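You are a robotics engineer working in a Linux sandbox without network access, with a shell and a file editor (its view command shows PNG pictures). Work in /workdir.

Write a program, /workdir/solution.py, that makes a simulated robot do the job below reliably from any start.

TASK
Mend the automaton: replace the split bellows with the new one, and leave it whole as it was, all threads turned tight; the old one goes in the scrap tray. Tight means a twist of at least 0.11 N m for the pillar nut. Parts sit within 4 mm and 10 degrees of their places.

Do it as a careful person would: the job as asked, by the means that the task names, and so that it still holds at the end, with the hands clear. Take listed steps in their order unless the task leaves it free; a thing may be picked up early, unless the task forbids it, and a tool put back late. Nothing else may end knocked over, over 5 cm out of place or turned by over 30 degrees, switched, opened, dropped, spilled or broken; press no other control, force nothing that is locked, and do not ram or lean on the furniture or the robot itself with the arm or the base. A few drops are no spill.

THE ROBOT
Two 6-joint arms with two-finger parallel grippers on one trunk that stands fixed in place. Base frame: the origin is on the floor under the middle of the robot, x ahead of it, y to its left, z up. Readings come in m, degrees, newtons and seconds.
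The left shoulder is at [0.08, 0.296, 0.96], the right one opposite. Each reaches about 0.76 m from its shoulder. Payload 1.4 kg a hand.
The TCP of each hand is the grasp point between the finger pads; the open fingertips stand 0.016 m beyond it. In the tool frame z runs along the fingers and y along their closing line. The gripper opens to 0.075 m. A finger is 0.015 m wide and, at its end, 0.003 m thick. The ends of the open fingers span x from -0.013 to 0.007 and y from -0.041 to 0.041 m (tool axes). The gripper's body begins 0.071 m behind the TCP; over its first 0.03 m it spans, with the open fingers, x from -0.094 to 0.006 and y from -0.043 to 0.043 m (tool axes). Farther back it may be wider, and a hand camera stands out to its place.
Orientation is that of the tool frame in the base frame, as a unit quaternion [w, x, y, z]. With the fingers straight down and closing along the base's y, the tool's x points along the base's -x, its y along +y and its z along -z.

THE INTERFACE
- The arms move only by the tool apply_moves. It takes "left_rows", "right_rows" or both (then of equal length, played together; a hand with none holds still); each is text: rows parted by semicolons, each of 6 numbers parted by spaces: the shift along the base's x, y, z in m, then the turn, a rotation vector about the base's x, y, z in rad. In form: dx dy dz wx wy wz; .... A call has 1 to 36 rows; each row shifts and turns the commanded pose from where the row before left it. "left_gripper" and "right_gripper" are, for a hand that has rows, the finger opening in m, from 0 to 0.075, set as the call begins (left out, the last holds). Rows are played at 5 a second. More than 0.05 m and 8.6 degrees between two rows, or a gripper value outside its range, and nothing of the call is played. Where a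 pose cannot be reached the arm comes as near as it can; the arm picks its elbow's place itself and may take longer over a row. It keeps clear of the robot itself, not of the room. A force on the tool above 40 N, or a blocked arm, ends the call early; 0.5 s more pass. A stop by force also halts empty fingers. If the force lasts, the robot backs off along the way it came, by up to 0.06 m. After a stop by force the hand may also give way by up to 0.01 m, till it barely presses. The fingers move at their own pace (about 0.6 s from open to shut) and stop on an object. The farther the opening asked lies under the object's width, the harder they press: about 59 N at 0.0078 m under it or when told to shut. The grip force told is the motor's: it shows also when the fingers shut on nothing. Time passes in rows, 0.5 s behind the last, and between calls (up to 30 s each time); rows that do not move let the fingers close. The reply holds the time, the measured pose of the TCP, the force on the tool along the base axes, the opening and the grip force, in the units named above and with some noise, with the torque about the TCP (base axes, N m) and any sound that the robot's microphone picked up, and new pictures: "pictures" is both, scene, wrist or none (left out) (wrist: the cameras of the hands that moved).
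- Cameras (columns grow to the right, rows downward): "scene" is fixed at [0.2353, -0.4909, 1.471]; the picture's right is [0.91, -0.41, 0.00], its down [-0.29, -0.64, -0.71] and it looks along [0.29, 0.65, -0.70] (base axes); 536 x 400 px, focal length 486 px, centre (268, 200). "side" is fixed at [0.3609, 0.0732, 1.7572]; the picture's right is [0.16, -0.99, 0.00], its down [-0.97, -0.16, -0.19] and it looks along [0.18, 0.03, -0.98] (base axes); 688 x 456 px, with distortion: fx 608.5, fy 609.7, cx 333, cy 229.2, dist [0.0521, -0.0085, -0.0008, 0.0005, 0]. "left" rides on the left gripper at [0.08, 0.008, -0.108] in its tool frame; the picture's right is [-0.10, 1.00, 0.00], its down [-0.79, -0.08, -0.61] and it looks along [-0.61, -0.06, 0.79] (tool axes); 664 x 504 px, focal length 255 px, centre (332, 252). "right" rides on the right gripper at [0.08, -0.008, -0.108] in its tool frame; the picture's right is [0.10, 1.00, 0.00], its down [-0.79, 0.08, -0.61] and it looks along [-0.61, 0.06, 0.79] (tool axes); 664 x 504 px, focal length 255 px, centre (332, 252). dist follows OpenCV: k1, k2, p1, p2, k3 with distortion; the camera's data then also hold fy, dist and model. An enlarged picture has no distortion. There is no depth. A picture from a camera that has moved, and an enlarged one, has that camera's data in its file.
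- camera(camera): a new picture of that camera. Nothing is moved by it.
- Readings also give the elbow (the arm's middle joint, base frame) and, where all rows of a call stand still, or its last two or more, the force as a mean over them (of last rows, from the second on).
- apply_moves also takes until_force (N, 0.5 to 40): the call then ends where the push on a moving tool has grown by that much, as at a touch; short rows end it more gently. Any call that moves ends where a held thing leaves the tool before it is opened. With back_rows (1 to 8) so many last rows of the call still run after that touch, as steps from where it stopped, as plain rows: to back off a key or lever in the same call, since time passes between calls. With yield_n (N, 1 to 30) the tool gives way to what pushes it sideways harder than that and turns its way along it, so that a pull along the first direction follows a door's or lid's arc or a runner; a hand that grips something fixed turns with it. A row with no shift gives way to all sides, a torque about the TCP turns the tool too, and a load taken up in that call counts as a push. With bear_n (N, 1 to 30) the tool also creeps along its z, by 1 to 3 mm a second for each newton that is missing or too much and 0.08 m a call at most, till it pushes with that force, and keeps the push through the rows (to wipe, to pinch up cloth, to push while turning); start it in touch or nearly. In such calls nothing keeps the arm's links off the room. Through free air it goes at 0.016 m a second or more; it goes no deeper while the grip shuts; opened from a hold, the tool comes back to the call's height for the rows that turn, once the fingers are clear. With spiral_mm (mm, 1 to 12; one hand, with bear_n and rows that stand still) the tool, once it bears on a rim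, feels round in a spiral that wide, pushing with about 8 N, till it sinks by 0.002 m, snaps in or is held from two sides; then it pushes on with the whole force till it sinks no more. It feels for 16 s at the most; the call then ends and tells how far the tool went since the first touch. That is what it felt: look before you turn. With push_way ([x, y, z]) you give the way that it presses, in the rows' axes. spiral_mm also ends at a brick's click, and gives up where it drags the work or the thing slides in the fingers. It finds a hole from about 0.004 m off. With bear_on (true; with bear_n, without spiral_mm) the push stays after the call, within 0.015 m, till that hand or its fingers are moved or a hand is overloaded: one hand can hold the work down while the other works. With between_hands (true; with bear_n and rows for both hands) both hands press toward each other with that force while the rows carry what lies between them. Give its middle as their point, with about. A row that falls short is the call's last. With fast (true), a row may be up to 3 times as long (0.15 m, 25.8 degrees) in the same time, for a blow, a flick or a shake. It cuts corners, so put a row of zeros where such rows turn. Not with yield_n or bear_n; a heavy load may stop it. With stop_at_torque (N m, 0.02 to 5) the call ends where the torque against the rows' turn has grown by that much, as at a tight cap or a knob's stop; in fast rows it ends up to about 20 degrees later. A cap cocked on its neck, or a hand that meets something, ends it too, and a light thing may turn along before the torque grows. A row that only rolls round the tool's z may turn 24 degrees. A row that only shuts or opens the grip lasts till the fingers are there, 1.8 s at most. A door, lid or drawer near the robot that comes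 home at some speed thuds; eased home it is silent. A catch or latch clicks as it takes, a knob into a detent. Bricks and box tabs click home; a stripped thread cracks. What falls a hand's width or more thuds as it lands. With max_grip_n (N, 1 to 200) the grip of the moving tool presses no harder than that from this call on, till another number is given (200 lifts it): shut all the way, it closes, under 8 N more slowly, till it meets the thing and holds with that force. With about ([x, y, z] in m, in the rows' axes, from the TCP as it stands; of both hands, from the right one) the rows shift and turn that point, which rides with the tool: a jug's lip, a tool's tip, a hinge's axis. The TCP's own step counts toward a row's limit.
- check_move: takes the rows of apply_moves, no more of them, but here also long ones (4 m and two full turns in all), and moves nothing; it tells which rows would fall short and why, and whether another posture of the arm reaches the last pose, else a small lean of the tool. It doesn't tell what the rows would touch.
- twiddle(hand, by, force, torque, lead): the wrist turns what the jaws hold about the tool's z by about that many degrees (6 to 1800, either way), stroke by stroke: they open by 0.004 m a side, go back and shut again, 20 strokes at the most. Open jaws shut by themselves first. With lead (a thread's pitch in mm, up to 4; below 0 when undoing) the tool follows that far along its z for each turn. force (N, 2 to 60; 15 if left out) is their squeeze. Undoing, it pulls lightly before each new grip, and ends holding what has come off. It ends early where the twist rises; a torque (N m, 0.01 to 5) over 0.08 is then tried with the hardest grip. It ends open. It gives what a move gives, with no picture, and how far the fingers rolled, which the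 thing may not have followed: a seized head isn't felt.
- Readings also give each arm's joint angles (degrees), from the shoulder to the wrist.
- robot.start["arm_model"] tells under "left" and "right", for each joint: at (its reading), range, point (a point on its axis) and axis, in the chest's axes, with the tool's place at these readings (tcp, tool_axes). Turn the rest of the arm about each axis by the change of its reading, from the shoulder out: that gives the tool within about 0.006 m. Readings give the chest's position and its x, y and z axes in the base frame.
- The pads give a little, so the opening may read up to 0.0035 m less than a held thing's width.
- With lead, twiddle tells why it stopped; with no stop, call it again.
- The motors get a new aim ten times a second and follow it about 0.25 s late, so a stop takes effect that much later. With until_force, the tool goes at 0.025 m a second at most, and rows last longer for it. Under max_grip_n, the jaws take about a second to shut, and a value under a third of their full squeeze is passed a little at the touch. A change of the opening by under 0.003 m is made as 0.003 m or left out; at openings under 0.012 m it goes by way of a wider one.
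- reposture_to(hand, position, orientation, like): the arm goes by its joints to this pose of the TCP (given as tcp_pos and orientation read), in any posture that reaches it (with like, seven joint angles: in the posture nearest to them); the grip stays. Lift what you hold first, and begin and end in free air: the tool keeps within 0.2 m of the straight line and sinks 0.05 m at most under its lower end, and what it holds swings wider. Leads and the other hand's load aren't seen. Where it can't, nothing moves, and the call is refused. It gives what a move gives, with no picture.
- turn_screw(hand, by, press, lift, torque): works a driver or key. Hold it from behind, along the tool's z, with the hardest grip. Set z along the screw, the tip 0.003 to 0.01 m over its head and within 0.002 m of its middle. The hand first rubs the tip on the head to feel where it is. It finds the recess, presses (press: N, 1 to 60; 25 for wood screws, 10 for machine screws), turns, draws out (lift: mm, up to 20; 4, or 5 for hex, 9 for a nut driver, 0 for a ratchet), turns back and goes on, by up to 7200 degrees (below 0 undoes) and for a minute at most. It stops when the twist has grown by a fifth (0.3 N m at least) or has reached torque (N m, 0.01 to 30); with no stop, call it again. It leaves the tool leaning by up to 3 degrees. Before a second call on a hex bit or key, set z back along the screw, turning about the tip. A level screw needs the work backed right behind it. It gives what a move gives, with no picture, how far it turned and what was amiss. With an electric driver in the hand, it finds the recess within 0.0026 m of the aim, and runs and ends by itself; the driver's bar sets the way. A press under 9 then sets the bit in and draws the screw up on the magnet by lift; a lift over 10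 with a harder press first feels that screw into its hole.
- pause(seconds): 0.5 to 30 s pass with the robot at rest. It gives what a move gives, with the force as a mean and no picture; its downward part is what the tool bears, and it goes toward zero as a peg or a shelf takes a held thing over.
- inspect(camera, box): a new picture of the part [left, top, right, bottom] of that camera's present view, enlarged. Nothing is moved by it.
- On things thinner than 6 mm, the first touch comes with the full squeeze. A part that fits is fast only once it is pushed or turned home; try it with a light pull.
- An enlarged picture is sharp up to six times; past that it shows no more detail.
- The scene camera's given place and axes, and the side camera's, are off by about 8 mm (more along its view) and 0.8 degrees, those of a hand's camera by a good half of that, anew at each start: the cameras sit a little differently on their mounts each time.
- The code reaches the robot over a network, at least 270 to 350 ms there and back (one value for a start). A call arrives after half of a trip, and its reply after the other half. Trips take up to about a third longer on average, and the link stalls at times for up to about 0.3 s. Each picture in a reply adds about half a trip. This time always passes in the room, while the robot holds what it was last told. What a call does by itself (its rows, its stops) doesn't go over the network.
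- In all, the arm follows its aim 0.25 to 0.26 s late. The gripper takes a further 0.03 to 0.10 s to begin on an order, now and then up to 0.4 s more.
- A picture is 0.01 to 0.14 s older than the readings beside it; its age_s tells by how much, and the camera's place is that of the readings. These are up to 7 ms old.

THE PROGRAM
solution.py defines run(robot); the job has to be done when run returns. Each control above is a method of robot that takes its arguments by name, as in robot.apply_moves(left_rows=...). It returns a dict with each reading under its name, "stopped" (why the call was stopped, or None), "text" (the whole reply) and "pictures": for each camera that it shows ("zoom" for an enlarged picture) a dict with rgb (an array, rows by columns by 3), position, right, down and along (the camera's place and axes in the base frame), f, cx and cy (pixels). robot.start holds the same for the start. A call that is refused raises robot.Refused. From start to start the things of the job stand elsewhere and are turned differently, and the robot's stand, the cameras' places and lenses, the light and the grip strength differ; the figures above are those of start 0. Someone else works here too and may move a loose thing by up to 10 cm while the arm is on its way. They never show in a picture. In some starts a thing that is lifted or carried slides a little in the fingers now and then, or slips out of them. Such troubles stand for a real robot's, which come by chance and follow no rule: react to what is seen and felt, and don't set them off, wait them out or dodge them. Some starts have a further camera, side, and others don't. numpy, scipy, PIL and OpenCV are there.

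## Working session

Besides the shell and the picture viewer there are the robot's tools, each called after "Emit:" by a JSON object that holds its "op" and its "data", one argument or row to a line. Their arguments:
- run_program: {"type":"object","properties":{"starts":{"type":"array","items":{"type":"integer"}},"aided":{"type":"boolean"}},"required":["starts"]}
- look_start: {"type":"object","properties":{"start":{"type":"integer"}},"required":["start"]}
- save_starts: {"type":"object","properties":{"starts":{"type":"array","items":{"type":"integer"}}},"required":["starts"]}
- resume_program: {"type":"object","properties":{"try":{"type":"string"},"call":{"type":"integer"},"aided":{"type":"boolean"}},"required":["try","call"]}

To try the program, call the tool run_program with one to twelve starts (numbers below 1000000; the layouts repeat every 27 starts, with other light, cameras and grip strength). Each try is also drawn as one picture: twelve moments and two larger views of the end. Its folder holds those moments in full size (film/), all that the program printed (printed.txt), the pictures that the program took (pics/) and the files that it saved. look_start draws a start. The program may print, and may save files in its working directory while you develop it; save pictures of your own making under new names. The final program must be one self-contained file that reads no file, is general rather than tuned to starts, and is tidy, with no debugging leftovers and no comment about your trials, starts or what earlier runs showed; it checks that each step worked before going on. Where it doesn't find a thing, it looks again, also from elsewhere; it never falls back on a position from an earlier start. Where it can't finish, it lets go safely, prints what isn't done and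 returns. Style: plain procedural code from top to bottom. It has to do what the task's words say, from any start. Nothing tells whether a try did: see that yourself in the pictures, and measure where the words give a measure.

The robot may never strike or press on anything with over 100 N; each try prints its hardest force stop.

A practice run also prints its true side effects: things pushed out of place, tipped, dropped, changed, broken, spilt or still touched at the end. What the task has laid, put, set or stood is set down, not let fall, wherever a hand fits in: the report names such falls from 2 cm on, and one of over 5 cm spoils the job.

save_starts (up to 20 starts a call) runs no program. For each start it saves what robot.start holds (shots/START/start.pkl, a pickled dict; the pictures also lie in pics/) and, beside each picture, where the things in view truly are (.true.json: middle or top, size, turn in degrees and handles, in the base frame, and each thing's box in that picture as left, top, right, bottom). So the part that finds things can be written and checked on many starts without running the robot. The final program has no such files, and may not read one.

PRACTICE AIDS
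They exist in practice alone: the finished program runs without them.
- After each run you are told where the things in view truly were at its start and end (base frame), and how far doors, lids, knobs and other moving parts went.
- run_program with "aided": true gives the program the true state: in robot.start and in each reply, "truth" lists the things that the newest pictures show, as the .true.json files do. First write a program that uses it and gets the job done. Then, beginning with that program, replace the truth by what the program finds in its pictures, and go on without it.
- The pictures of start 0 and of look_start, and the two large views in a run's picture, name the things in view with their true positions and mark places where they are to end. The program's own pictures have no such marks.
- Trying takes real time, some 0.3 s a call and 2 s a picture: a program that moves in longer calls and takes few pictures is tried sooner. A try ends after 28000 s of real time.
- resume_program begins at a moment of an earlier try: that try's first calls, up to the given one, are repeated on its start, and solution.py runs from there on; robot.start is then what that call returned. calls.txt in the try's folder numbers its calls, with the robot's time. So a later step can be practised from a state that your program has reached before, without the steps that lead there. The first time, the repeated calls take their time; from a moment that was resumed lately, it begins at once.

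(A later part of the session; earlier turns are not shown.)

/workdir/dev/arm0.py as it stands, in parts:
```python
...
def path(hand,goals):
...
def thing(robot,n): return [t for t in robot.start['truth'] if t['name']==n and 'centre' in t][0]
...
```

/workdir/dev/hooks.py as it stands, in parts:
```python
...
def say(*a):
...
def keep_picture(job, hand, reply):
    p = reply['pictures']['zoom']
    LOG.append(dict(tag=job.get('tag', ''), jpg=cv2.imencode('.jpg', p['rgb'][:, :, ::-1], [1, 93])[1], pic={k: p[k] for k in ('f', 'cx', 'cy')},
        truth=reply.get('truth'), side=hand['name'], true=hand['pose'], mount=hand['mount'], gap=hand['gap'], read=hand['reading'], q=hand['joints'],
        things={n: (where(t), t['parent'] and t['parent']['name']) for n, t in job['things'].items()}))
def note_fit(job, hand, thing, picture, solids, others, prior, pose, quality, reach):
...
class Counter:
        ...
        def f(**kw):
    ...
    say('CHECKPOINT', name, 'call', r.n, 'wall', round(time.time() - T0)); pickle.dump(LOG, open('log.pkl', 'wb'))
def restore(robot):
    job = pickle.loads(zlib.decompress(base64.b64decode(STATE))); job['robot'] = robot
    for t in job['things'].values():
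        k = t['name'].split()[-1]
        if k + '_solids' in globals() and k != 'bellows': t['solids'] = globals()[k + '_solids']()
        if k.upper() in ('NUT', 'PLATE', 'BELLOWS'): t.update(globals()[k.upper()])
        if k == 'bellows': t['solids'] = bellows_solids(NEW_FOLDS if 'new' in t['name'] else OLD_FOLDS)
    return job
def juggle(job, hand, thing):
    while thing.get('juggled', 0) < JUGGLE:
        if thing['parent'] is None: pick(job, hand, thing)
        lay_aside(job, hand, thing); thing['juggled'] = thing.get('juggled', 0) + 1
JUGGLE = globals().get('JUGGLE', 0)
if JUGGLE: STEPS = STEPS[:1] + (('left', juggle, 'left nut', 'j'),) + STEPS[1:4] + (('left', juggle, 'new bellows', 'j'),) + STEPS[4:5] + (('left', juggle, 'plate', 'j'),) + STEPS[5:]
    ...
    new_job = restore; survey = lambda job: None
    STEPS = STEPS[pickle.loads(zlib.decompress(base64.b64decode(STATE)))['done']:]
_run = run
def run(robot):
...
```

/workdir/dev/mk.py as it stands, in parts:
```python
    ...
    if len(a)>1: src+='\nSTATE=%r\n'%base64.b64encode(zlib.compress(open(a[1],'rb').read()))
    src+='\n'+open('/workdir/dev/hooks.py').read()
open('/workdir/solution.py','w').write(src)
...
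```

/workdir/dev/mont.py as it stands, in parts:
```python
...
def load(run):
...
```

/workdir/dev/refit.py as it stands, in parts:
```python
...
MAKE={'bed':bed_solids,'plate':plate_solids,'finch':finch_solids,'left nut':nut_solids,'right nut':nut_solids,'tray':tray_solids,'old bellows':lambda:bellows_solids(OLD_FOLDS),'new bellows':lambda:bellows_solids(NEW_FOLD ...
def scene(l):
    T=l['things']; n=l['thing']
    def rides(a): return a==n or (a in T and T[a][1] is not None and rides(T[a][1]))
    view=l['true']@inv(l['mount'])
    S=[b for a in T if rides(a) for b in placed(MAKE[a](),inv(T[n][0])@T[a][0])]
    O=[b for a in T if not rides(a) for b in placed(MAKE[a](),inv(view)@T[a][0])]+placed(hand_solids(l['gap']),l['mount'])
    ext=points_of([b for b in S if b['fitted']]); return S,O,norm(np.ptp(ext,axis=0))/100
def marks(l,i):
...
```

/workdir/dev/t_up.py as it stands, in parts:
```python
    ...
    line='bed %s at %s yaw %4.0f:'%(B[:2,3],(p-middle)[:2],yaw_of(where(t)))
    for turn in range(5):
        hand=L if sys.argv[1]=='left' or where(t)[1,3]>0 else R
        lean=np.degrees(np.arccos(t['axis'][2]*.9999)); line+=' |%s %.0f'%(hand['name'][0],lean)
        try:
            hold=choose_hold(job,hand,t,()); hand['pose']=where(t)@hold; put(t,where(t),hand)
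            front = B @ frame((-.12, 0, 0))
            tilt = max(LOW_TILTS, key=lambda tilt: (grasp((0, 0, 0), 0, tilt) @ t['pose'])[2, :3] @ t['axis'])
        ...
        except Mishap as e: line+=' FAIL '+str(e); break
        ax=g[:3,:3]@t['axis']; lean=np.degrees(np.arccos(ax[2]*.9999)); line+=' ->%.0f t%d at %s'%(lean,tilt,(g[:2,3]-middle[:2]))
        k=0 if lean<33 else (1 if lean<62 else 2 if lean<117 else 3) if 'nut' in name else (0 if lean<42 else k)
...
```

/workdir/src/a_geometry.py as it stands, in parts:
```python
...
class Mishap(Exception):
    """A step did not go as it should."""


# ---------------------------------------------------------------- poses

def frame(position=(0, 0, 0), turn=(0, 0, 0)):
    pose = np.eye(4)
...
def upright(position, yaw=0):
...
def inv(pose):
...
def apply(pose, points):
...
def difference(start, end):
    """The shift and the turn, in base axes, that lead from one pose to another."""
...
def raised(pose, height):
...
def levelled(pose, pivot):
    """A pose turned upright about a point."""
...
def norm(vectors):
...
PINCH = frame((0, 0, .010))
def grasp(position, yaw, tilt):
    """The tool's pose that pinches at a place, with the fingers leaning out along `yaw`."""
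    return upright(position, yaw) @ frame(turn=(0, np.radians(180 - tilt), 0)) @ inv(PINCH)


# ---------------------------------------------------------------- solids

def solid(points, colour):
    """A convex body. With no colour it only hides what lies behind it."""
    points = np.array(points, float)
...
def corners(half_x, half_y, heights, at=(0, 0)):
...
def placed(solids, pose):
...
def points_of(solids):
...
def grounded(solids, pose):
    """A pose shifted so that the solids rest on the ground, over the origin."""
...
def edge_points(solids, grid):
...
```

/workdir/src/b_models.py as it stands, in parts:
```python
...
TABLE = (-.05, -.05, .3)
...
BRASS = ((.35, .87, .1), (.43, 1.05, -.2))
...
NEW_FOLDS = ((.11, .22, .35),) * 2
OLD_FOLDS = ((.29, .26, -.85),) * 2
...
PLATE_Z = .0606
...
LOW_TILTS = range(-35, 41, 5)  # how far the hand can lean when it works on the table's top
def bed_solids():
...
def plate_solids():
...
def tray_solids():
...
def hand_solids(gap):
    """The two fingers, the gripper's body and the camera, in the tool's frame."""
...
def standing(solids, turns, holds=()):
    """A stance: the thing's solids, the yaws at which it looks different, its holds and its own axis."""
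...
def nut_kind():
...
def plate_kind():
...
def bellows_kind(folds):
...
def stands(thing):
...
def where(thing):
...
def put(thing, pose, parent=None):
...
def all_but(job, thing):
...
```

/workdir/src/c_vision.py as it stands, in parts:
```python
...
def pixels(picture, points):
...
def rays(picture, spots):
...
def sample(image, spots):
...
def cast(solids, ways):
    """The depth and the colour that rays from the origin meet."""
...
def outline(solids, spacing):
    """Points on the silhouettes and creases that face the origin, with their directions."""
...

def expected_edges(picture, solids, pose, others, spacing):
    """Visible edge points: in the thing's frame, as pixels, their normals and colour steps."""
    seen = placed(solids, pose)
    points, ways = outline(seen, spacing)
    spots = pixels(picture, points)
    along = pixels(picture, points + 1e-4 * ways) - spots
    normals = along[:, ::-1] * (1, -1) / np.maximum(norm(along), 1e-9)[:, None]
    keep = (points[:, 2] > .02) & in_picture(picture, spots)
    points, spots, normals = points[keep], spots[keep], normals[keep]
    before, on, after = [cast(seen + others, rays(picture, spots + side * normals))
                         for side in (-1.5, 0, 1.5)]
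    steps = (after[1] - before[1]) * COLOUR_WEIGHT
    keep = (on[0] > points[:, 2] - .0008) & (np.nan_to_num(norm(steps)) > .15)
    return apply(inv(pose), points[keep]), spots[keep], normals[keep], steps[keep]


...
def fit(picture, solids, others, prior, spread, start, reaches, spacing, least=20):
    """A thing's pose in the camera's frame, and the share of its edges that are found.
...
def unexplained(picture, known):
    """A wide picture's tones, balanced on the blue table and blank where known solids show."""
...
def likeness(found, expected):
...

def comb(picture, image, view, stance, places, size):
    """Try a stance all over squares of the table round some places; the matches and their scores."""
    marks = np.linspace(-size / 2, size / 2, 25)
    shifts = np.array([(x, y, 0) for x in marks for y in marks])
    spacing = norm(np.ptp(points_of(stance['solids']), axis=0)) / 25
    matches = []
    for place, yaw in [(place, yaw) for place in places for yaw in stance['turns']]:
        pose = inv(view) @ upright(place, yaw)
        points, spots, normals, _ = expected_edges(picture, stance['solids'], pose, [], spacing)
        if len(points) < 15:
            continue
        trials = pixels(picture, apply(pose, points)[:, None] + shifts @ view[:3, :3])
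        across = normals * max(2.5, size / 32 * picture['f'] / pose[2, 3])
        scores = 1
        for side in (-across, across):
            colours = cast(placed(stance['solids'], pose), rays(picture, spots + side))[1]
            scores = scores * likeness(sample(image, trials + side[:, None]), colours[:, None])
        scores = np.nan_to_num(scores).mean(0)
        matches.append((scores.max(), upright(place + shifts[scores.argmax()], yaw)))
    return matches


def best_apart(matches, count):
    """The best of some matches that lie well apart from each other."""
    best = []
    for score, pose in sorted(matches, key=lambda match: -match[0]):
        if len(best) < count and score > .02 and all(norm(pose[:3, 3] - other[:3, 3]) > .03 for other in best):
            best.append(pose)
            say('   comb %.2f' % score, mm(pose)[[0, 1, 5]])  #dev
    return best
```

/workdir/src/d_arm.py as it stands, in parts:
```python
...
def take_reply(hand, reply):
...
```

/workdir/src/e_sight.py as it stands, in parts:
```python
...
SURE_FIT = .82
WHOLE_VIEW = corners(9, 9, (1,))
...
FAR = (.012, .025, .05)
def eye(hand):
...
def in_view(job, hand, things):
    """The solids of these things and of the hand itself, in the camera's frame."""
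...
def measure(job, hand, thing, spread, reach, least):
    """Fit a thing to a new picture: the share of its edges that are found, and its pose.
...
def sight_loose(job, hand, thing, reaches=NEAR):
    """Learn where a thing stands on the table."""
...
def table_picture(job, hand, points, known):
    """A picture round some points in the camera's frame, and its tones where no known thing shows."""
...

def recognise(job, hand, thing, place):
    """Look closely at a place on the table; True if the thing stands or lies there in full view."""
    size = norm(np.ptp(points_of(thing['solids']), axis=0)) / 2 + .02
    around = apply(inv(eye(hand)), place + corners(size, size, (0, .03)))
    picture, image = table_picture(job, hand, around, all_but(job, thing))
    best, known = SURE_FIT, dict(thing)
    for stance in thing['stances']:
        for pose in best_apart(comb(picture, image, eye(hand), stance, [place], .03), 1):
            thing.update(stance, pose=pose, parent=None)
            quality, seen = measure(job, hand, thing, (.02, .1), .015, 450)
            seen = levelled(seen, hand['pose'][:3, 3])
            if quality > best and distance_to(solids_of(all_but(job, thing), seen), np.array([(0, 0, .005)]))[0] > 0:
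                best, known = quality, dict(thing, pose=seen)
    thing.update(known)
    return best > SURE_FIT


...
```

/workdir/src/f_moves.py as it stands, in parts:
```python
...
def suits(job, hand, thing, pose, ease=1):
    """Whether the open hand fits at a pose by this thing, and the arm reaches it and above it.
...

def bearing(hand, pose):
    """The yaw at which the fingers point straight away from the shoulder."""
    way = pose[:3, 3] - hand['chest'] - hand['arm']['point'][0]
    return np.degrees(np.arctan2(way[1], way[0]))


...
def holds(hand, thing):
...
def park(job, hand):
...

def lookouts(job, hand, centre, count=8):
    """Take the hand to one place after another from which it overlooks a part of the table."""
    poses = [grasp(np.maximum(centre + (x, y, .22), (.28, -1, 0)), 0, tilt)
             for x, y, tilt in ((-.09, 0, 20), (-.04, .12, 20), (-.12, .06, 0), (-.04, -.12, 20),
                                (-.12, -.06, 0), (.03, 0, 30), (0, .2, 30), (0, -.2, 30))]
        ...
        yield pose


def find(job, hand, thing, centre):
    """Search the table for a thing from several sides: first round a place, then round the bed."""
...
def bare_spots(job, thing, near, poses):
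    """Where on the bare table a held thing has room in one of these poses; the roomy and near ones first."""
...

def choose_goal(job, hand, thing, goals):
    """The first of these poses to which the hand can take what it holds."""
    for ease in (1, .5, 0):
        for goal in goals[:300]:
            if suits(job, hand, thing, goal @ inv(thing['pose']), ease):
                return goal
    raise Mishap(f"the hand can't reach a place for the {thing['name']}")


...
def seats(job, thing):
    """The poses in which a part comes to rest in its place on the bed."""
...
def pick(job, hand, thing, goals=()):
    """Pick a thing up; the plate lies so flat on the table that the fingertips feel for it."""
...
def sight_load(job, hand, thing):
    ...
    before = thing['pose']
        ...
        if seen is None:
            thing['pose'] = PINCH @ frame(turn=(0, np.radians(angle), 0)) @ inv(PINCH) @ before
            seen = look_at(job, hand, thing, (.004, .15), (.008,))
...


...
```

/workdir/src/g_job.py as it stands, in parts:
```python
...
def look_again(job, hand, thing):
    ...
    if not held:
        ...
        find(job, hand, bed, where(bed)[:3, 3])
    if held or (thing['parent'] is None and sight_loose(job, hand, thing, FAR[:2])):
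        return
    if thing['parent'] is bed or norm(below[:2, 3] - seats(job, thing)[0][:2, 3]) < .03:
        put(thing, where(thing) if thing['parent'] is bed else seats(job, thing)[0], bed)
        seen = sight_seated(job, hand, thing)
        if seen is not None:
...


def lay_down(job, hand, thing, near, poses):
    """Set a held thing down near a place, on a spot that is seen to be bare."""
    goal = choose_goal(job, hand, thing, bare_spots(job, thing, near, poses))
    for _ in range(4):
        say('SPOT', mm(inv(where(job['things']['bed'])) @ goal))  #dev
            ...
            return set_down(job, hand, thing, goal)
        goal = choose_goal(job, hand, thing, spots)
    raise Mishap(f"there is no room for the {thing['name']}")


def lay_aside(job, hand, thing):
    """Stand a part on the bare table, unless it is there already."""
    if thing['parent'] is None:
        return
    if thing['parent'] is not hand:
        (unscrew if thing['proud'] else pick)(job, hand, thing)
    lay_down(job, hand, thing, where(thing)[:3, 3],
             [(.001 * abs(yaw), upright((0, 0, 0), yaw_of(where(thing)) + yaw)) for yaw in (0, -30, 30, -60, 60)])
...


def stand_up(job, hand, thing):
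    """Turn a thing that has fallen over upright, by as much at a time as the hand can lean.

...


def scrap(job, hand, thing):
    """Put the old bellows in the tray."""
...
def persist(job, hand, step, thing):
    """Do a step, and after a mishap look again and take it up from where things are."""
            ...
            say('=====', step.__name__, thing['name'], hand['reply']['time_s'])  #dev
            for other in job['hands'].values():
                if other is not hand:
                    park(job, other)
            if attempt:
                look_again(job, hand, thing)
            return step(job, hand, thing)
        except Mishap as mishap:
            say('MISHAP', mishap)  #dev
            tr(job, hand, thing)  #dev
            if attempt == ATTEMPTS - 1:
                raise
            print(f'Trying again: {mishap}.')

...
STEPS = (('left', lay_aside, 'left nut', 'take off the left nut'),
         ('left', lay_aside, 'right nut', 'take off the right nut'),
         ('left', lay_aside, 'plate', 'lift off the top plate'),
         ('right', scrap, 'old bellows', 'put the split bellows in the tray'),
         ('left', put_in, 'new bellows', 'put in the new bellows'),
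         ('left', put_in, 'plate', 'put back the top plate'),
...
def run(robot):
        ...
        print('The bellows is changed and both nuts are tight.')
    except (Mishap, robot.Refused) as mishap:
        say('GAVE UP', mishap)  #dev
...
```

```bash
cd /workdir && python3 - <<'EOF'
def sub(path, old, new):
    s=open(path).read()
    assert s.count(old)==1, (path, old[:60], s.count(old))
    open(path,'w').write(s.replace(old,new))
sub('src/a_geometry.py','''    return upright(position, yaw) @ frame(turn=(0, np.radians(180 - tilt), 0)) @ inv(PINCH)
''','''    return upright(position, yaw) @ frame(turn=(0, np.radians(180 - tilt), 0)) @ inv(PINCH)


def swung(angle):
    """A turn about the line along which the fingers pinch, in the tool's frame."""
    return PINCH @ frame(turn=(0, np.radians(angle), 0)) @ inv(PINCH)
''')
sub('src/f_moves.py',"thing['pose'] = PINCH @ frame(turn=(0, np.radians(angle), 0)) @ inv(PINCH) @ before","thing['pose'] = swung(angle) @ before")
sub('src/f_moves.py','''def choose_goal(job, hand, thing, goals):
    """The first of these poses to which the hand can take what it holds."""
    for ease in (1, .5, 0):
        for goal in goals[:300]:
            if suits(job, hand, thing, goal @ inv(thing['pose']), ease):
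                return goal
''','''def choose_goal(job, hand, thing, goals, swings=(0,)):
    """The first of these poses to which the hand can take what it holds, with room for some swings."""
    for ease in (1, .5, 0):
        for goal in goals[:400]:
            if all(suits(job, hand, thing, goal @ inv(thing['pose']) @ swung(angle), ease) for angle in swings):
                return goal
''')
s=open('src/g_job.py').read()
s=s.replace("def lay_down(job, hand, thing, near, poses):","def lay_down(job, hand, thing, near, poses, swings=(0,)):")
s=s.replace("bare_spots(job, thing, near, poses))\n","bare_spots(job, thing, near, poses), swings)\n").replace("choose_goal(job, hand, thing, spots)","choose_goal(job, hand, thing, spots, swings)")
a=s.index('def stand_up'); b=s.index('def scrap')
s=s[:a]+'''def righting(job, hand, thing):
    """Where and how to lay a held thing down as nearly upright as the hand can lean.

    It is laid before the bed and crosswise to the arm, where the hand can also lean
    the other way, to take it for a further turn.
    """
    front = where(job['things']['bed']) @ frame((-.13, 0, 0))
    height, tilt = max(((grasp((0, 0, 0), 0, tilt) @ thing['pose'])[2, :3] @ thing['axis'], tilt) for tilt in LOW_TILTS)
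    poses = [grasp((0, 0, 0), bearing(hand, front) + yaw, tilt) @ thing['pose'] for yaw in (-90, -65, 65, 90)]
    say('TURN to tilt', tilt, 'lean %.0f' % np.degrees(np.arccos(height * .9999)))  #dev
    return (front[:3, 3], [(0, grounded(thing['solids'], pose)) for pose in poses],
            (0,) if height > .9 else (0, np.sign(tilt) * np.ptp(LOW_TILTS)))


def stand_up(job, hand, thing):
    """Turn a thing that has fallen over upright, in as many grips as that takes."""
    for _ in range(5):
        if thing['parent'] is None:
            if stands(thing):
                return
            pick(job, hand, thing)
        lay_down(job, hand, thing, *righting(job, hand, thing))
        find(job, hand, thing, where(thing)[:3, 3])
    raise Mishap(f"the {thing['name']} won't stand up")


'''+s[b:]
open('src/g_job.py','w').write(s)
s=open('dev/t_up.py').read()
a=s.index("            front = B"); b=s.index("        except Mishap")
s=s[:a]+"            near,poses,swings=righting(job,hand,t); g=choose_goal(job,hand,t,bare_spots(job,t,near,poses),swings)\n"+s[b:]
s=s.replace("line+=' ->%.0f t%d at %s'%(lean,tilt,(g[:2,3]-middle[:2]))","line+=' ->%.0f at %s'%(lean,(g[:2,3]-middle[:2]))")
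s=s.replace("        hand=L if sys.argv[1]=='left' or where(t)[1,3]>0 else R\n","").replace("    for turn in range(5):","    hand=L if sys.argv[1]=='left' or where(t)[1,3]>0 else R\n    for turn in range(5):")
open('dev/t_up.py','w').write(s)
EOF
python3 dev/mk.py -; export OMP_NUM_THREADS=1; (timeout 500 python3 dev/t_up.py near "right nut" 1 30 > /tmp/a.txt 2>&1 &  timeout 500 python3 dev/t_up.py near "left nut" 3 30 > /tmp/b.txt 2>&1; wait); grep -c OK /tmp/a.txt /tmp/b.txt; head -12 /tmp/a.txt;  grep -hv OK /tmp/a.txt /tmp/b.txt
```

```text
/tmp/a.txt:28
/tmp/b.txt:30
bed [0.53 0.04] at [ 0.08 -0.  ] yaw   81: |l 90 FAIL the hand can't get at the right nut 3s
bed [0.48 0.09] at [ 0.13 -0.13] yaw   41: |r 90 ->80 at [-0.13 -0.05] |r 90 ->15 at [-0.12 -0.02] OK 3s
bed [0.43 0.04] at [ 0.02 -0.11] yaw -111: |r 179 ->105 at [-0.12 -0.03] |r 90 ->15 at [-0.11 -0.02] OK 1s
bed [0.53 0.04] at [ 0.02 -0.12] yaw  -79: |r 48 ->2 at [-0.15 -0.  ] OK 0s
bed [0.53 0.04] at [ 0.01 -0.16] yaw -157: |r 48 ->2 at [-0.15 -0.  ] OK 0s
bed [0.43 0.04] at [-0.14 -0.07] yaw   81: |r 179 ->105 at [-0.12 -0.03] |r 90 ->15 at [-0.11 -0.02] OK 1s
bed [0.43 0.09] at [-0.05 -0.15] yaw  -88: |r 90 ->15 at [-0.11 -0.02] OK 0s
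bed [0.43 0.09] at [ 0.03 -0.12] yaw  122: |r 48 ->13 at [-0.11 -0.01] OK 1s
bed [0.43 0.09] at [-0.15 -0.02] yaw -140: |l 179 ->105 at [-0.12 -0.  ] |l 90 ->15 at [-0.11 -0.  ] OK 1s
bed [0.53 0.14] at [ 0.04 -0.11] yaw   28: |l 48 ->43 at [-0.14 -0.01] |l 48 ->2 at [-0.14 -0.  ] OK 2s
bed [0.43 0.04] at [ 0.   -0.13] yaw -103: |r 179 ->105 at [-0.12 -0.03] |r 90 ->15 at [-0.11 -0.02] OK 1s
bed [0.48 0.09] at [-0.06 -0.12] yaw  -97: |r 48 ->2 at [-0.13 -0.02] OK 0s
bed [0.53 0.04] at [ 0.08 -0.  ] yaw   81: |l 90 FAIL the hand can't get at the right nut 3s
bed [0.48 0.09] at [ 0.08 -0.03] yaw  -71: |l 90 FAIL the hand can't get at the right nut 3s
```

```bash
cd /workdir && for s in 16 0 7; do n=$(grep -n "MISHAP.*slipped" runs/017_start$s/log.txt | cut -d: -f1); for k in $n; do echo "-- $s"; sed -n "$((k-5)),$((k+1))p" runs/017_start$s/log.txt | sed 's/np.float64//g; s/  */ /g' | cut -c1-230; done; done; for s in 5 16; do n=$(grep -n "MISHAP.*slipped" runs/015_start$s/log.txt | cut -d: -f1); for k in $n; do echo "-- 015 $s"; sed -n "$((k-4)),$((k))p" runs/015_start$s/log.txt | sed 's/np.float64//g; s/  */ /g' | cut -c1-200; done; done
```

```text
-- 16
 TR [('pillar nu', [0.391, 0.167, 0.747], 172.0, 0), ('pillar nu', [0.479, -0.023, 0.816], -30.0, 0), ('movement ', [0.478, 0.039, 0.779], -90.0, 0)]
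 lift t 677.4 pinch [ -0.6 -62.1 88.6] yaw 22 lag [0.5 0.1 0.7] F [-0.4, -0.4, -0.6] Tz 0.0 gap 0.0225 thing [ 0.5 -61.6 76. 0.2 0.3 0. ] 
 lift t 679.3 pinch [ -2.5 -61.6 94.1] yaw 22 lag [ 2. -1. 4.5] F [-1.4, 2.2, -1.8] Tz -0.02 gap 0.0225 thing [ -1.4 -61. 81.5 0.5 0.4 -0. ] 
STOP stopped in row 6 (left hand): the held thing left the tool; the commanded pose is now the measured one []
 lift t 681.6 pinch [ 0.7 -62.7 110.3] yaw 22 lag [0. 0. 0.] F [-8.8, 7.8, -1.3] Tz 0.03 gap 0.0022 thing [ 2. -62.2 97.7 -0.2 -0.3 0.1] 
MISHAP the right nut has slipped out of the fingers
 TR [('pillar nu', [0.391, 0.167, 0.747], 172.0, 0), ('pillar nu', [0.479, -0.023, 0.816], -30.0, 0), ('movement ', [0.478, 0.039, 0.779], -90.0, 0)]
-- 0
 lift t 734.1 pinch [-3.1 32. 91.2] yaw 90 lag [-0.3 -0.7 14.2] F [1.7, 0.4, -2.1] Tz 0.05 gap 0.0455 thing [-3.1 1.1 85.1 0.6 0.6 0.1] 
 lift t 735.8 pinch [ 0.3 32.7 99.5] yaw 90 lag [-0.3 -2.4 13. ] F [-1.2, 0.5, -1.9] Tz 0.01 gap 0.0455 thing [ 0.1 1.7 93.5 0.5 0. -0.4] 
SPOT [-130.34 4.8 0. -0.01 0. -0.43]
 go height 0.095
STOP stopped in row 7 (left hand): the held thing left the tool; the commanded pose is now the measured one []
MISHAP the plate has slipped out of the fingers
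 TR [('top plate', [0.532, 0.14, 0.809], -89.0, 0), ('movement ', [0.532, 0.139, 0.779], -89.0, 0)]
-- 7
 lift t 1332.6 pinch [-78. 131.2 46.5] yaw -16 lag [ 4.4 -3.2 7.2] F [-0.2, 0.5, -1.7] Tz 0.0 gap 0.0236 thing [-80. 131.8 32.4 -0.1 -0.1 -0.4] 
 #179 look l left nut q 0.98 reach 0.002 [ 0.7 -0.2 -0.5 -0.3 -0.5 -0.3]
 TR [('pillar nu', [0.453, 0.22, 0.778], 129.0, 0), ('pillar nu', [0.43, -0.02, 0.747], 63.0, 0), ('movement ', [0.53, 0.09, 0.779], -90.0, 0)]
 go height 0.050
STOP stopped in row 8 (left hand): the held thing left the tool; the commanded pose is now the measured one []
MISHAP the left nut has slipped out of the fingers
 TR [('pillar nu', [0.453, 0.22, 0.778], 129.0, 0), ('pillar nu', [0.43, -0.02, 0.747], 63.0, 0), ('movement ', [0.53, 0.09, 0.779], -90.0, 0)]
-- 7
 closed t 1659.9 pinch [-101.4 -109. 13.9] yaw -50 lag [-0.8 -0.6 -1.4] F [-1.4, 1.0, 0.0] Tz 0.0 gap 0.0226 thing [-101.4 -108.5 2.6 -0. -0. -4.6] 
 lift t 1661.8 pinch [-104.6 -105.7 15.2] yaw -50 lag [ 2.3 -3.7 5. ] F [1.6, -0.5, -2.1] Tz 0.0 gap 0.0226 thing [-105. -105.3 4. 0.6 0.9 -4.6] 
 lift t 1663.9 pinch [-101.3 -109.5 29.8] yaw -50 lag [ 2.1 -3.1 5. ] F [0.5, -1.1, -1.1] Tz -0.01 gap 0.0226 thing [-101.5 -109.2 18.6 0.1 -0.1 -4.8] 
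STOP stopped in row 5 (left hand): the held thing left the tool; the commanded pose is now the measured one []
 lift t 1666.6 pinch [ -99.8 -111. 39.2] yaw -50 lag [0. 0. 0.] F [0.7, -0.1, -0.4] Tz 0.03 gap 0.0 thing [-100. -110.8 28. -0.5 -0.3 -4.6] 
MISHAP the right nut has slipped out of the fingers
 TR [('pillar nu', [0.53, 0.152, 0.811], 70.0, 0), ('pillar nu', [0.43, -0.02, 0.747], 63.0, 0), ('movement ', [0.53, 0.09, 0.779], -90.0, 0)]
-- 015 5
 closed t 964.0 pinch [-126.8 -61.6 4.8] yaw -90 lag [-5.3 -0.4 -6.4] F [-0.4, 0.6, 3.7] Tz 0.0 gap 0.0454 thing [-129.6 -51.4 -0.7 0. 0. -0.2] 
 lift t 965.8 pinch [-126.8 -61.2 5.3] yaw -90 lag [-5.2 -0.8 1.1] F [1.6, -1.0, 0.4] Tz 0.03 gap 0.0454 thing [-126.7 -51. -0.2 0.1 -0.1 -0.2] 
STOP stopped in row 6 (left hand): the held thing left the tool; the commanded pose is now the measured one []
 lift t 968.1 pinch [-132. -60.4 16.9] yaw -90 lag [0. 0. 0.] F [0.8, 1.2, 2.2] Tz -0.02 gap 0.0 thing [-132. -50.2 11.4 0.1 0.9 -0.3] 
MISHAP the plate has slipped out of the fingers
-- 015 16
 #134 look l plate q 0.99 reach 0.002 [-0.2 -0.1 -0.9 -2. -0.1 0.3]
 TR [('top plate', [0.351, 0.048, 0.779], -89.0, 2), ('movement ', [0.48, 0.04, 0.779], -90.0, 0)]
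 go height 0.065
STOP stopped in row 6 (left hand): the held thing left the tool; the commanded pose is now the measured one []
MISHAP the plate has slipped out of the fingers
```

```bash
cd /workdir && python3 - <<'EOF'
def sub(path, old, new):
    s=open(path).read()
    assert s.count(old)==1, (path, old[:60], s.count(old))
    open(path,'w').write(s.replace(old,new))
sub('src/a_geometry.py','''    """A step did not go as it should."""
''','''    """A step did not go as it should."""


class Impasse(Exception):
    """A step has failed again and again."""
''')
sub('src/f_moves.py','''def bearing(hand, pose):
    """The yaw at which the fingers point straight away from the shoulder."""
    way = pose[:3, 3] - hand['chest'] - hand['arm']['point'][0]
''','''def from_shoulder(hand, pose):
    return pose[:3, 3] - hand['chest'] - hand['arm']['point'][0]


def bearing(hand, pose):
    """The yaw at which the fingers point straight away from the shoulder."""
    way = from_shoulder(hand, pose)
''')
sub('src/f_moves.py','''def lookouts(''','''def make_way(job, hand):
    for other in job['hands'].values():
        if other is not hand:
            park(job, other)


def lookouts(''')
p='src/g_job.py'
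sub(p,'''    if held or (thing['parent'] is None and sight_loose(job, hand, thing, FAR[:2])):
        return
    if thing['parent'] is bed or norm(below[:2, 3] - seats(job, thing)[0][:2, 3]) < .03:
        put(thing, where(thing) if thing['parent'] is bed else seats(job, thing)[0], bed)
''','''    if held:
        return
    if thing['parent'] is bed or (stands(thing) and norm(below[:2, 3] - seats(job, thing)[0][:2, 3]) < .03):
        put(thing, where(thing) if thing['parent'] is bed else seats(job, thing)[0], bed)
''')
sub(p,'''    lay_aside(job, hand, thing)
    pick(job, hand, thing, seats(job, thing))
''','''    lay_aside(job, hand, thing)
    if not stands(thing):
        nearer = min(job['hands'].values(), key=lambda hand: norm(from_shoulder(hand, where(thing))))
        persist(job, nearer, stand_up, thing)
        make_way(job, hand)
    pick(job, hand, thing, seats(job, thing))
''')
sub(p,'''            for other in job['hands'].values():
                if other is not hand:
                    park(job, other)
''','''            make_way(job, hand)
''')
sub(p,'''            if attempt == ATTEMPTS - 1:
                raise
''','''            if attempt == ATTEMPTS - 1:
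                raise Impasse(mishap)
''')
sub(p,"except (Mishap, robot.Refused) as mishap:","except (Mishap, Impasse, robot.Refused) as mishap:")
s=open('dev/hooks.py').read()
a=s.index("def restore"); b=s.index("def juggle")
s=s[:a]+'''def restore(robot):
    job = pickle.loads(zlib.decompress(base64.b64decode(STATE))); job['robot'] = robot
    for t in job['things'].values():
        n = t['name']; k = t['stances'].index(next(s for s in t['stances'] if s['solids'] is t['solids'])) if 'stances' in t and not stands(t) else 0
        t.update(nut_kind() if 'nut' in n else plate_kind() if n == 'plate' else bellows_kind(NEW_FOLDS if 'new' in n else OLD_FOLDS) if 'bellows' in n else
                 dict(stances=[standing(globals()[n + '_solids'](), dict(bed=range(-30, 31, 6), tray=range(0, 180, 10), finch=())[n])]))
        t.update(t['stances'][k])
    for hand in job['hands'].values():
        old = hand['reading']; take_reply(hand, robot.start)
        if norm(difference(old, hand['reading'])[:3]) > .002: hand['command'] = hand['reading']
    if 'on_restore' in globals(): on_restore(job)
    return job
'''+s[b:]
s=s.replace("t['stances'].index(next(s for s in t['stances'] if s['solids'] is t['solids']))","next(i for i, s in enumerate(t['stances']) if s['solids'] is t['solids'])")
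s=s.replace("    STEPS = STEPS[pickle.loads(zlib.decompress(base64.b64decode(STATE)))['done']:]\n","    STEPS = globals().get('ONLY') or STEPS[pickle.loads(zlib.decompress(base64.b64decode(STATE)))['done']:]\n")
s=s.replace("things={n: (where(t), t['parent'] and t['parent']['name']) for n, t in job['things'].items()}))","things={n: (where(t), t['parent'] and t['parent']['name'], next(i for i, s in enumerate(t['stances']) if s['solids'] is t['solids'])) for n, t in job['things'].items()}))")
open('dev/hooks.py','w').write(s)
s=open('dev/refit.py').read()
s=s.replace("def scene(l):","KIND={'left nut':nut_kind(),'right nut':nut_kind(),'old bellows':bellows_kind(OLD_FOLDS),'new bellows':bellows_kind(NEW_FOLDS)}\ndef make(T,a): return KIND[a]['stances'][T[a][2]]['solids'] if len(T[a])>2 and a in KIND else MAKE[a]()\ndef scene(l):").replace("placed(MAKE[a](),","placed(make(T,a),").replace("b['fitted']","b['colour']")
open('dev/refit.py','w').write(s)
EOF
cat > dev/e10.py <<'EOF'
def on_restore(job):
    nut = job['things']['right nut']; hand = job['hands']['left']
    put(nut, raised(where(nut), .03), hand)
def right_it(job, hand, thing):
    lay_aside(job, hand, thing)
    if not stands(thing):
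        persist(job, min(job['hands'].values(), key=lambda hand: norm(from_shoulder(hand, where(thing)))), stand_up, thing)
ONLY = (('left', right_it, 'right nut', 'x'),)
ATTEMPTS = 3
EOF
python3 dev/mk.py dev/e10.py runs/017_start16/ck_2.pkl
cat > dev/t_spot.py <<'EOF'
"""offline comb on a logged wide picture: t_spot.py RUN idx thing"""
import sys,time; sys.path.insert(0,'dev')
from refit import *
solution.say=print
L=load(sys.argv[1]); name=sys.argv[3]
for i in eval(sys.argv[2]):
    l=L[i]; p=pic(l); T=l['things']; view=l['true']@inv(l['mount']); t0=time.time()
    O=[b for a in T if a!=name for b in placed(make(T,a),inv(view)@T[a][0])]+placed(hand_solids(l['gap']),l['mount'])
    image=unexplained(p,O); centre=T['bed'][0][:3,3]; marks=np.arange(-.2,.21,.1)
    places=[centre+(x,y,0) for x in marks for y in marks]
    M=[comb(p,image,view,st,places,.1) for st in KIND[name]['stances']]
    print(i,[round(float(max(m[0] for m in ms)),2) for ms in M],'%.1fs'%(time.time()-t0)); best_apart(sum(M,[]),3)
EOF
python3 dev/t_spot.py runs/017_start16 "[92,94,98]" "right nut"
cat > dev/t_bore.py <<'EOF'
import sys; sys.path.insert(0,'dev')
from refit import *
import glob
for d in sorted(glob.glob('runs/017_*'))[int(sys.argv[1])::2]:
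    L=load(d); out=[]
    for i,l in enumerate(L):
        if 'nut' in l.get('thing','') and l['quality']>.72 and i%2==0:
            S,O,sp=scene(l); p=pic(l)
            pose,q=fit(p,S,O,l['pose'],np.repeat((.001,.03),3),l['pose'],np.array([2.2,1.4,.7,.4])*.001,sp,80)
            out.append((q-l['quality'],q,norm(difference(pose,l['pose'])[:3])*1000))
    o=np.array(out); print(d,len(o),'dq',o[:,0].min().round(2),o[:,0].mean().round(3),'minq',o[:,1].min().round(2),'shift',o[:,2].mean().round(2),o[:,2].max().round(2))
EOF
export OMP_NUM_THREADS=1; python3 dev/t_bore.py 0 & python3 dev/t_bore.py 1; wait
python3 - <<'EOF'
import sys; sys.path.insert(0,'/workdir/dev')
from refit import *
p=dict(rgb=np.zeros((504,664,3)),f=500,cx=332,cy=252)
for n,sts in (('nut',nut_kind()['stances']),('bel',bellows_kind(NEW_FOLDS)['stances']),('old',bellows_kind(OLD_FOLDS)['stances']),('plate',plate_kind()['stances']),('bed',[standing(bed_solids()+placed(plate_solids(),frame((0,0,PLATE_Z))),())]),('tray',[standing(tray_solids(),())])):
    for st in sts:
        S=st['solids']; sp=norm(np.ptp(points_of([b for b in S if b['colour']]),axis=0))/100; c=[]
        for el in (5,20,40,55):
            for yaw in range(0,360,30):
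                T=frame((0,0,.3),(np.radians(180-el),0,0))@upright((0,0,0),yaw); c.append(len(expected_edges(p,S,T,[],sp)[0]))
        print(n,st['axis'].round(1),len(st['holds']),min(c),int(np.median(c)),max(c))
EOF
```

```text
92 [0.05, 0.07, 0.07, 0.07] 10.0s
   comb 0.07 [375.98  85.88 120.  ]
   comb 0.07 [355.14 -51.62  45.  ]
   comb 0.07 [405.14 248.38  75.  ]
94 [0.01, 0.07, 0.2, 0.01] 8.0s
   comb 0.20 [384.31  90.05  60.  ]
   comb 0.16 [380.14  44.22  45.  ]
   comb 0.08 [ 400.98  -55.78 -150.  ]
98 [0.01, 0.06, 0.07, 0.0] 6.0s
   comb 0.07 [ 621.81  140.05 -120.  ]
   comb 0.06 [646.81 -93.28  15.  ]
   comb 0.05 [ 613.48 -130.78  -30.  ]
runs/017_start12 25 dq -0.07 -0.007 minq 0.9 shift 0.43 0.98
runs/017_start16 7 dq -0.02 0.001 minq 0.96 shift 0.28 0.47
runs/017_start5 17 dq -0.06 -0.004 minq 0.91 shift 0.33 0.57
runs/017_start9 16 dq -0.03 0.005 minq 0.89 shift 0.23 0.51
runs/017_start0 8 dq -0.02 0.001 minq 0.96 shift 0.27 0.49
runs/017_start14 22 dq -0.1 -0.009 minq 0.85 shift 0.32 0.71
runs/017_start2 21 dq -0.02 0.013 minq 0.9 shift 0.31 0.77
runs/017_start7 19 dq -0.08 0.004 minq 0.9 shift 0.32 0.9
nut [0. 0. 1.] 120 367 395 421
nut [0.7 0.  0.7] 32 293 326 375
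nut [1. 0. 0.] 32 286 429 472
nut [ 0.  0. -1.] 384 366 496 529
bel [0. 0. 1.] 144 456 733 843
bel [1. 0. 0.] 11 467 761 799
bel [1. 0. 0.] 13 520 782 866
old [0. 0. 1.] 144 456 733 843
old [1. 0. 0.] 11 467 761 799
old [1. 0. 0.] 13 520 782 866
plate [0. 0. 1.] 9 250 395 436
bed [0. 0. 1.] 0 531 709 977
tray [0. 0. 1.] 0 527 667 783
```

```bash
cd /workdir && cat > dev/t_un.py <<'EOF'
import sys,time; sys.path.insert(0,'dev')
from refit import *
L=load(sys.argv[1]); name=sys.argv[3]; ims=[]
for i in eval(sys.argv[2]):
    l=L[i]; p=pic(l); T=l['things']; view=l['true']@inv(l['mount'])
    O=[b for a in T if a!=name for b in placed(make(T,a),inv(view)@T[a][0])]+placed(hand_solids(l['gap']),l['mount'])
    image=unexplained(p,O)
    im=np.dstack([likeness(image,TABLE),likeness(image,BRASS[0]),likeness(image,BRASS[1])]); im[np.isnan(im)]=.5
    ims.append((im[:330]*255).astype(np.uint8))
    if i==92: print(image[18:44:4,280:304:4].round(2).transpose(2,0,1))
cv2.imwrite('dev/out.png',np.hstack(ims))
EOF
python3 dev/t_un.py runs/017_start16 "[92,94]" "right nut"; sed -n 225,232p runs/017_start16/log.txt
```

```text
[[[ 0.28  0.28  0.31  0.25  0.29  0.22]
  [ 0.28  0.31  0.27  0.27  0.3   0.25]
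  [ 0.28  0.27  0.25  0.25  0.31  0.29]
  [ 0.27  0.28  0.35  0.33  0.25  0.28]
  [ 0.28  0.28  0.25  0.27  0.3   0.27]
  [ 0.2   0.31  0.29  0.28  0.28  0.27]
  [ 0.06  0.22  0.27  0.29  0.28  0.19]]

 [[ 0.7   0.79  0.74  0.69  0.78  0.58]
  [ 0.78  0.91  0.71  0.77  0.71  0.78]
  [ 0.83  0.8   0.56  0.69  0.81  0.77]
  [ 0.81  0.76  1.08  0.71  0.82  0.76]
  [ 0.68  0.79  0.72  0.72  0.76  0.79]
  [ 0.44  0.83  0.74  0.74  0.81  0.67]
  [ 0.05  0.48  0.82  0.89  0.71  0.32]]

 [[ 0.48  0.45  0.36  0.46  0.47  0.41]
  [ 0.44  0.33  0.5   0.37  0.38  0.44]
  [ 0.39  0.45  0.44  0.48  0.31  0.4 ]
  [ 0.35  0.45 -0.87 -0.15  0.43  0.36]
  [ 0.36  0.4   0.11  0.21  0.41  0.35]
  [ 0.32  0.34  0.39  0.4   0.35  0.36]
  [ 0.    0.34  0.33  0.31  0.33  0.19]]]
  #88 look l bed q 0.95 reach 0.005 [-0.3  2.2  0.5 -0.1 -0.3 -0.1]
  #89 look l right nut q -1.00 reach 0.005 [ 0.  0.  0.  0. -0. -0.]
  #90 look l right nut q -1.00 reach 0.015 [ 0.  0.  0.  0. -0. -0.]
    TR [('pillar nu', [0.391, 0.167, 0.747], 172.0, 0), ('pillar nu', [0.359, -0.051, 0.747], -115.0, 180), ('movement ', [0.478, 0.04, 0.779], -90.0, 0)]
  go height 0.035
  #91 look l bed q 0.88 reach 0.012 [-0.5  1.1  1.1 -0.5  0.2 -0.1]
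  go height 0.035
  #93 look l bed q 0.95 reach 0.012 [-0.6  0.8 -0.4 -0.3 -0.3 -0.2]
```

View /workdir/dev/out.png

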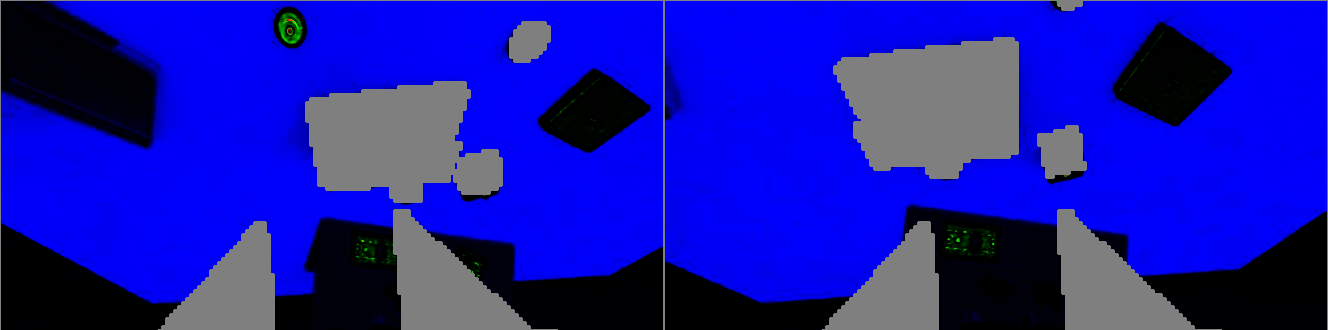

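```bash
cd /workdir && python3 - <<'EOF'
s=open('src/c_vision.py').read()
a=s.index('def comb('); b=s.index('def best_apart')
s=s[:a]+'''def comb(picture, image, view, stance, places, size):
    """Try a stance all over squares of the table round some places: the best score and pose of each try.

    What counts is bare table just outside the outline, and roughly the right colours just inside.
    """
    marks = np.linspace(-size / 2, size / 2, 25)
    shifts = np.array([(x, y, 0) for x in marks for y in marks])
    spacing = norm(np.ptp(points_of(stance['solids']), axis=0)) / 20
    matches = []
    for place, yaw in [(place, yaw) for place in places for yaw in stance['turns']]:
        pose = inv(view) @ upright(place, yaw)
        solids = placed(stance['solids'], pose)
        points, ways = outline(solids, spacing)
        spots = pixels(picture, points)
        across = normals_at(picture, points, ways) * max(2.5, size / 32 * picture['f'] / pose[2, 3])
        colours = np.array([cast(solids, rays(picture, spots + side))[1] for side in (-across, across)])
        outside = (colours == TABLE).all(-1)
        rim = (outside[0] != outside[1]) & (points[:, 2] > .02)
        if rim.sum() < 10:
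            continue
        outward = np.where(outside[1, :, None], across, -across)[rim, None]
        colour = np.where(outside[1, :, None], *colours)[rim, None]
        trials = pixels(picture, points[rim, None] + shifts @ view[:3, :3])
        inner, outer = sample(image, trials - outward), sample(image, trials + outward)
        scores = likeness(outer, TABLE) * (1 - likeness(inner, TABLE)) * likeness(inner, colour) ** .15
        scores = np.nan_to_num(scores).mean(0)
        matches.append((scores.max(), upright(place + shifts[scores.argmax()], yaw)))
    return matches


'''+s[b:]
s=s.replace("score > .02","score > .15")
s=s.replace('''def expected_edges(''','''def normals_at(picture, points, ways):
    along = pixels(picture, points + 1e-4 * ways) - pixels(picture, points)
    return along[:, ::-1] * (1, -1) / np.maximum(norm(along), 1e-9)[:, None]


def expected_edges(''')
s=s.replace('''    spots = pixels(picture, points)
    along = pixels(picture, points + 1e-4 * ways) - spots
    normals = along[:, ::-1] * (1, -1) / np.maximum(norm(along), 1e-9)[:, None]
''','''    spots, normals = pixels(picture, points), normals_at(picture, points, ways)
''')
open('src/c_vision.py','w').write(s)
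s=open('src/e_sight.py').read()
a=s.index('def recognise')
s=s[:a]+'''def in_sight(job, hand, solids, others):
    """The share of some solids, given in the base frame, that the camera sees past other things."""
    points = apply(inv(eye(hand)), edge_points(solids, .004))
    middle = np.array([hand['lens']['cx'], hand['lens']['cy']])
    inside = (np.abs(pixels(hand['lens'], points) - middle) < middle).all(1)
    return np.mean(inside & (cast(in_view(job, hand, others), points / points[:, 2:])[0] > points[:, 2]))


def recognise(job, hand, thing, place):
    """Look closely at a place on the table; True if the thing stands or lies there in plain view."""
    others = all_but(job, thing)
    size = norm(np.ptp(points_of(thing['solids']), axis=0)) / 2 + .02
    picture, image = table_picture(job, hand, apply(inv(eye(hand)), place + corners(size, size, (0, .03))), others)
    best, known = SURE_FIT, dict(thing)
    for stance in thing['stances']:
        for pose in best_apart(comb(picture, image, eye(hand), stance, [place], .03), 1):
            if in_sight(job, hand, placed(stance['solids'], pose), others) > .8:
                thing.update(stance, pose=pose, parent=None)
                quality, seen = measure(job, hand, thing, (.02, .1), .015, 200)
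                if quality > best:
                    best, known = quality, dict(thing, pose=levelled(seen, hand['pose'][:3, 3]))
    thing.update(known)
    return best > SURE_FIT


def spot(job, hand, thing, centre, reach):
    """Search the table round a place for a thing, as far as it is in view."""
    picture, image = table_picture(job, hand, WHOLE_VIEW, all_but(job, thing))
    marks = np.arange(-reach, reach + .01, .1)
    places = [centre + (x, y, 0) for x in marks for y in marks if .15 < centre[0] + x < .85]
    matches = [match for stance in thing['stances'] for match in comb(picture, image, eye(hand), stance, places, .1)]
    return any(recognise(job, hand, thing, pose[:3, 3]) for pose in best_apart(matches, 3))


'''
open('src/e_sight.py','w').write(s)
EOF
python3 dev/mk.py dev/e10.py runs/017_start16/ck_2.pkl; python3 dev/t_spot.py runs/017_start16 "[92,94,98]" "right nut"
cat > dev/t_find.py <<'EOF'
"""offline: rank of the true thing in comb on the logged wide pictures of find"""
import sys,time,glob; sys.path.insert(0,'dev')
from refit import *
ST={'bed':[standing(bed_solids(), range(-30, 31, 6))],'tray':[standing(tray_solids(), range(0, 180, 10))],'new bellows':KIND['new bellows']['stances']}
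TN={'bed':'movement bed','tray':'scrap tray','new bellows':'new bellows'}
for d in sorted(glob.glob('runs/01[57]_*'))[int(sys.argv[1])::2]:
    L=load(d); line=d[5:]; seen=set()
    for i,l in enumerate(L[:-1]):
        name=L[i+1].get('thing')
        if 'thing' in l or 'bare' in l or l['pic']['f']>300 or name not in ST or name in seen: continue
        seen.add(name); p=pic(l); T=l['things']; view=l['true']@inv(l['mount']); t0=time.time()
        def rides(a): return a==name or (a in T and T[a][1] is not None and rides(T[a][1]))
        O=[b for a in T if not rides(a) for b in placed(make(T,a),inv(view)@T[a][0])]+placed(hand_solids(l['gap']),l['mount'])
        image=unexplained(p,O); centre=T['bed'][0][:3,3]+dict(bed=(0,0,0),tray=(0,-.27,0)).get(name,(0,.05,0)); marks=np.arange(-.2,.21,.1)
        places=[centre+(x,y,0) for x in marks for y in marks]
        M=sum([comb(p,image,view,st,places,.1) for st in ST[name]],[]); best=best_apart(M,3)
        true=[t['centre'] for k in L[:i+30] for t in (k['truth'] or []) if t['name']==TN[name] and 'centre' in t]
        line+=' | %s %.0fs '%(name[:4],time.time()-t0)+' '.join('%.2f(%.0f)'%(next(m[0] for m in M if m[1] is b),1000*norm(b[:2,3]-true[0][:2]) if true else -1) for b in best)
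    print(line,flush=True)
EOF
export OMP_NUM_THREADS=1; python3 dev/t_find.py 0 & python3 dev/t_find.py 1; wait
```

```text
92 [0.3, 0.25, 0.21, 0.23] 10.3s
   comb 0.30 [359.31 -47.45   0.  ]
94 [0.05, 0.11, 0.09, 0.11] 10.1s
98 [0.07, 0.11, 0.08, 0.07] 9.7s
015_start12 | bed 3s 0.31(31) | new  15s 0.56(15) 0.42(169) 0.28(136)
015_start0 | bed 3s 0.29(23) | new  15s 0.50(9) 0.35(223) 0.30(266) | tray 6s 0.51(2) 0.19(382) 0.18(58)
015_start2 | bed 3s 0.26(13) | new  14s 0.54(8) 0.33(117) 0.28(99) | tray 6s 0.50(177) 0.46(16) 0.29(225)
015_start16 | bed 3s 0.22(7) 0.18(257) | new  15s 0.47(4) 0.30(153) 0.28(160) | tray 6s 0.39(4) 0.31(382) 0.25(369)
015_start5 | bed 3s 0.29(20) | new  14s 0.35(114) 0.33(139) 0.29(14) | tray 6s 0.48(13) 0.25(321) 0.18(21)
015_start3 | bed 3s 0.24(8) | new  14s 0.54(6) 0.27(369) 0.24(229) | tray 6s 0.46(326) 0.40(13) 0.16(73)
015_start9 | bed 2s 0.26(14) 0.18(129) 0.18(44) | new  14s 0.49(16) 0.41(181) 0.34(220) | tray 6s 0.40(11) 0.36(323) 0.32(334)
015_start7 | bed 3s 0.41(8) | new  14s 0.52(2) 0.32(104) 0.29(91) | tray 6s 0.50(4) 0.44(301) 0.28(358)
017_start12 | bed 3s 0.29(31) | new  14s 0.53(15) 0.44(170) 0.28(136) | tray 6s 0.48(14) 0.17(327) 0.17(50)
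017_start0 | bed 3s 0.29(23) | new  14s 0.48(8) 0.35(224) 0.28(271)
017_start16 | bed 2s 0.23(7) 0.19(257) | new  14s 0.47(4) 0.29(152) 0.27(132)
017_start14 | bed 3s 0.30(6) | new  14s 0.42(6) 0.29(200) 0.28(442) | tray 6s 0.48(12) 0.39(250) 0.31(283)
017_start5 | bed 3s 0.30(20) | new  14s 0.37(114) 0.32(147) 0.31(14) | tray 6s 0.48(10) 0.24(318) 0.18(21)
017_start2 | bed 3s 0.26(13) | new  14s 0.55(7) 0.32(117) 0.28(99) | tray 6s 0.49(173) 0.47(21) 0.29(234)
017_start9 | bed 2s 0.27(14) 0.19(129) 0.19(90) | new  14s 0.47(16) 0.41(182) 0.35(220) | tray 6s 0.38(7) 0.36(319) 0.33(331)
017_start7 | bed 3s 0.42(8) | new  14s 0.52(1) 0.33(105) 0.29(92) | tray 6s 0.50(1) 0.45(296) 0.28(349)
```

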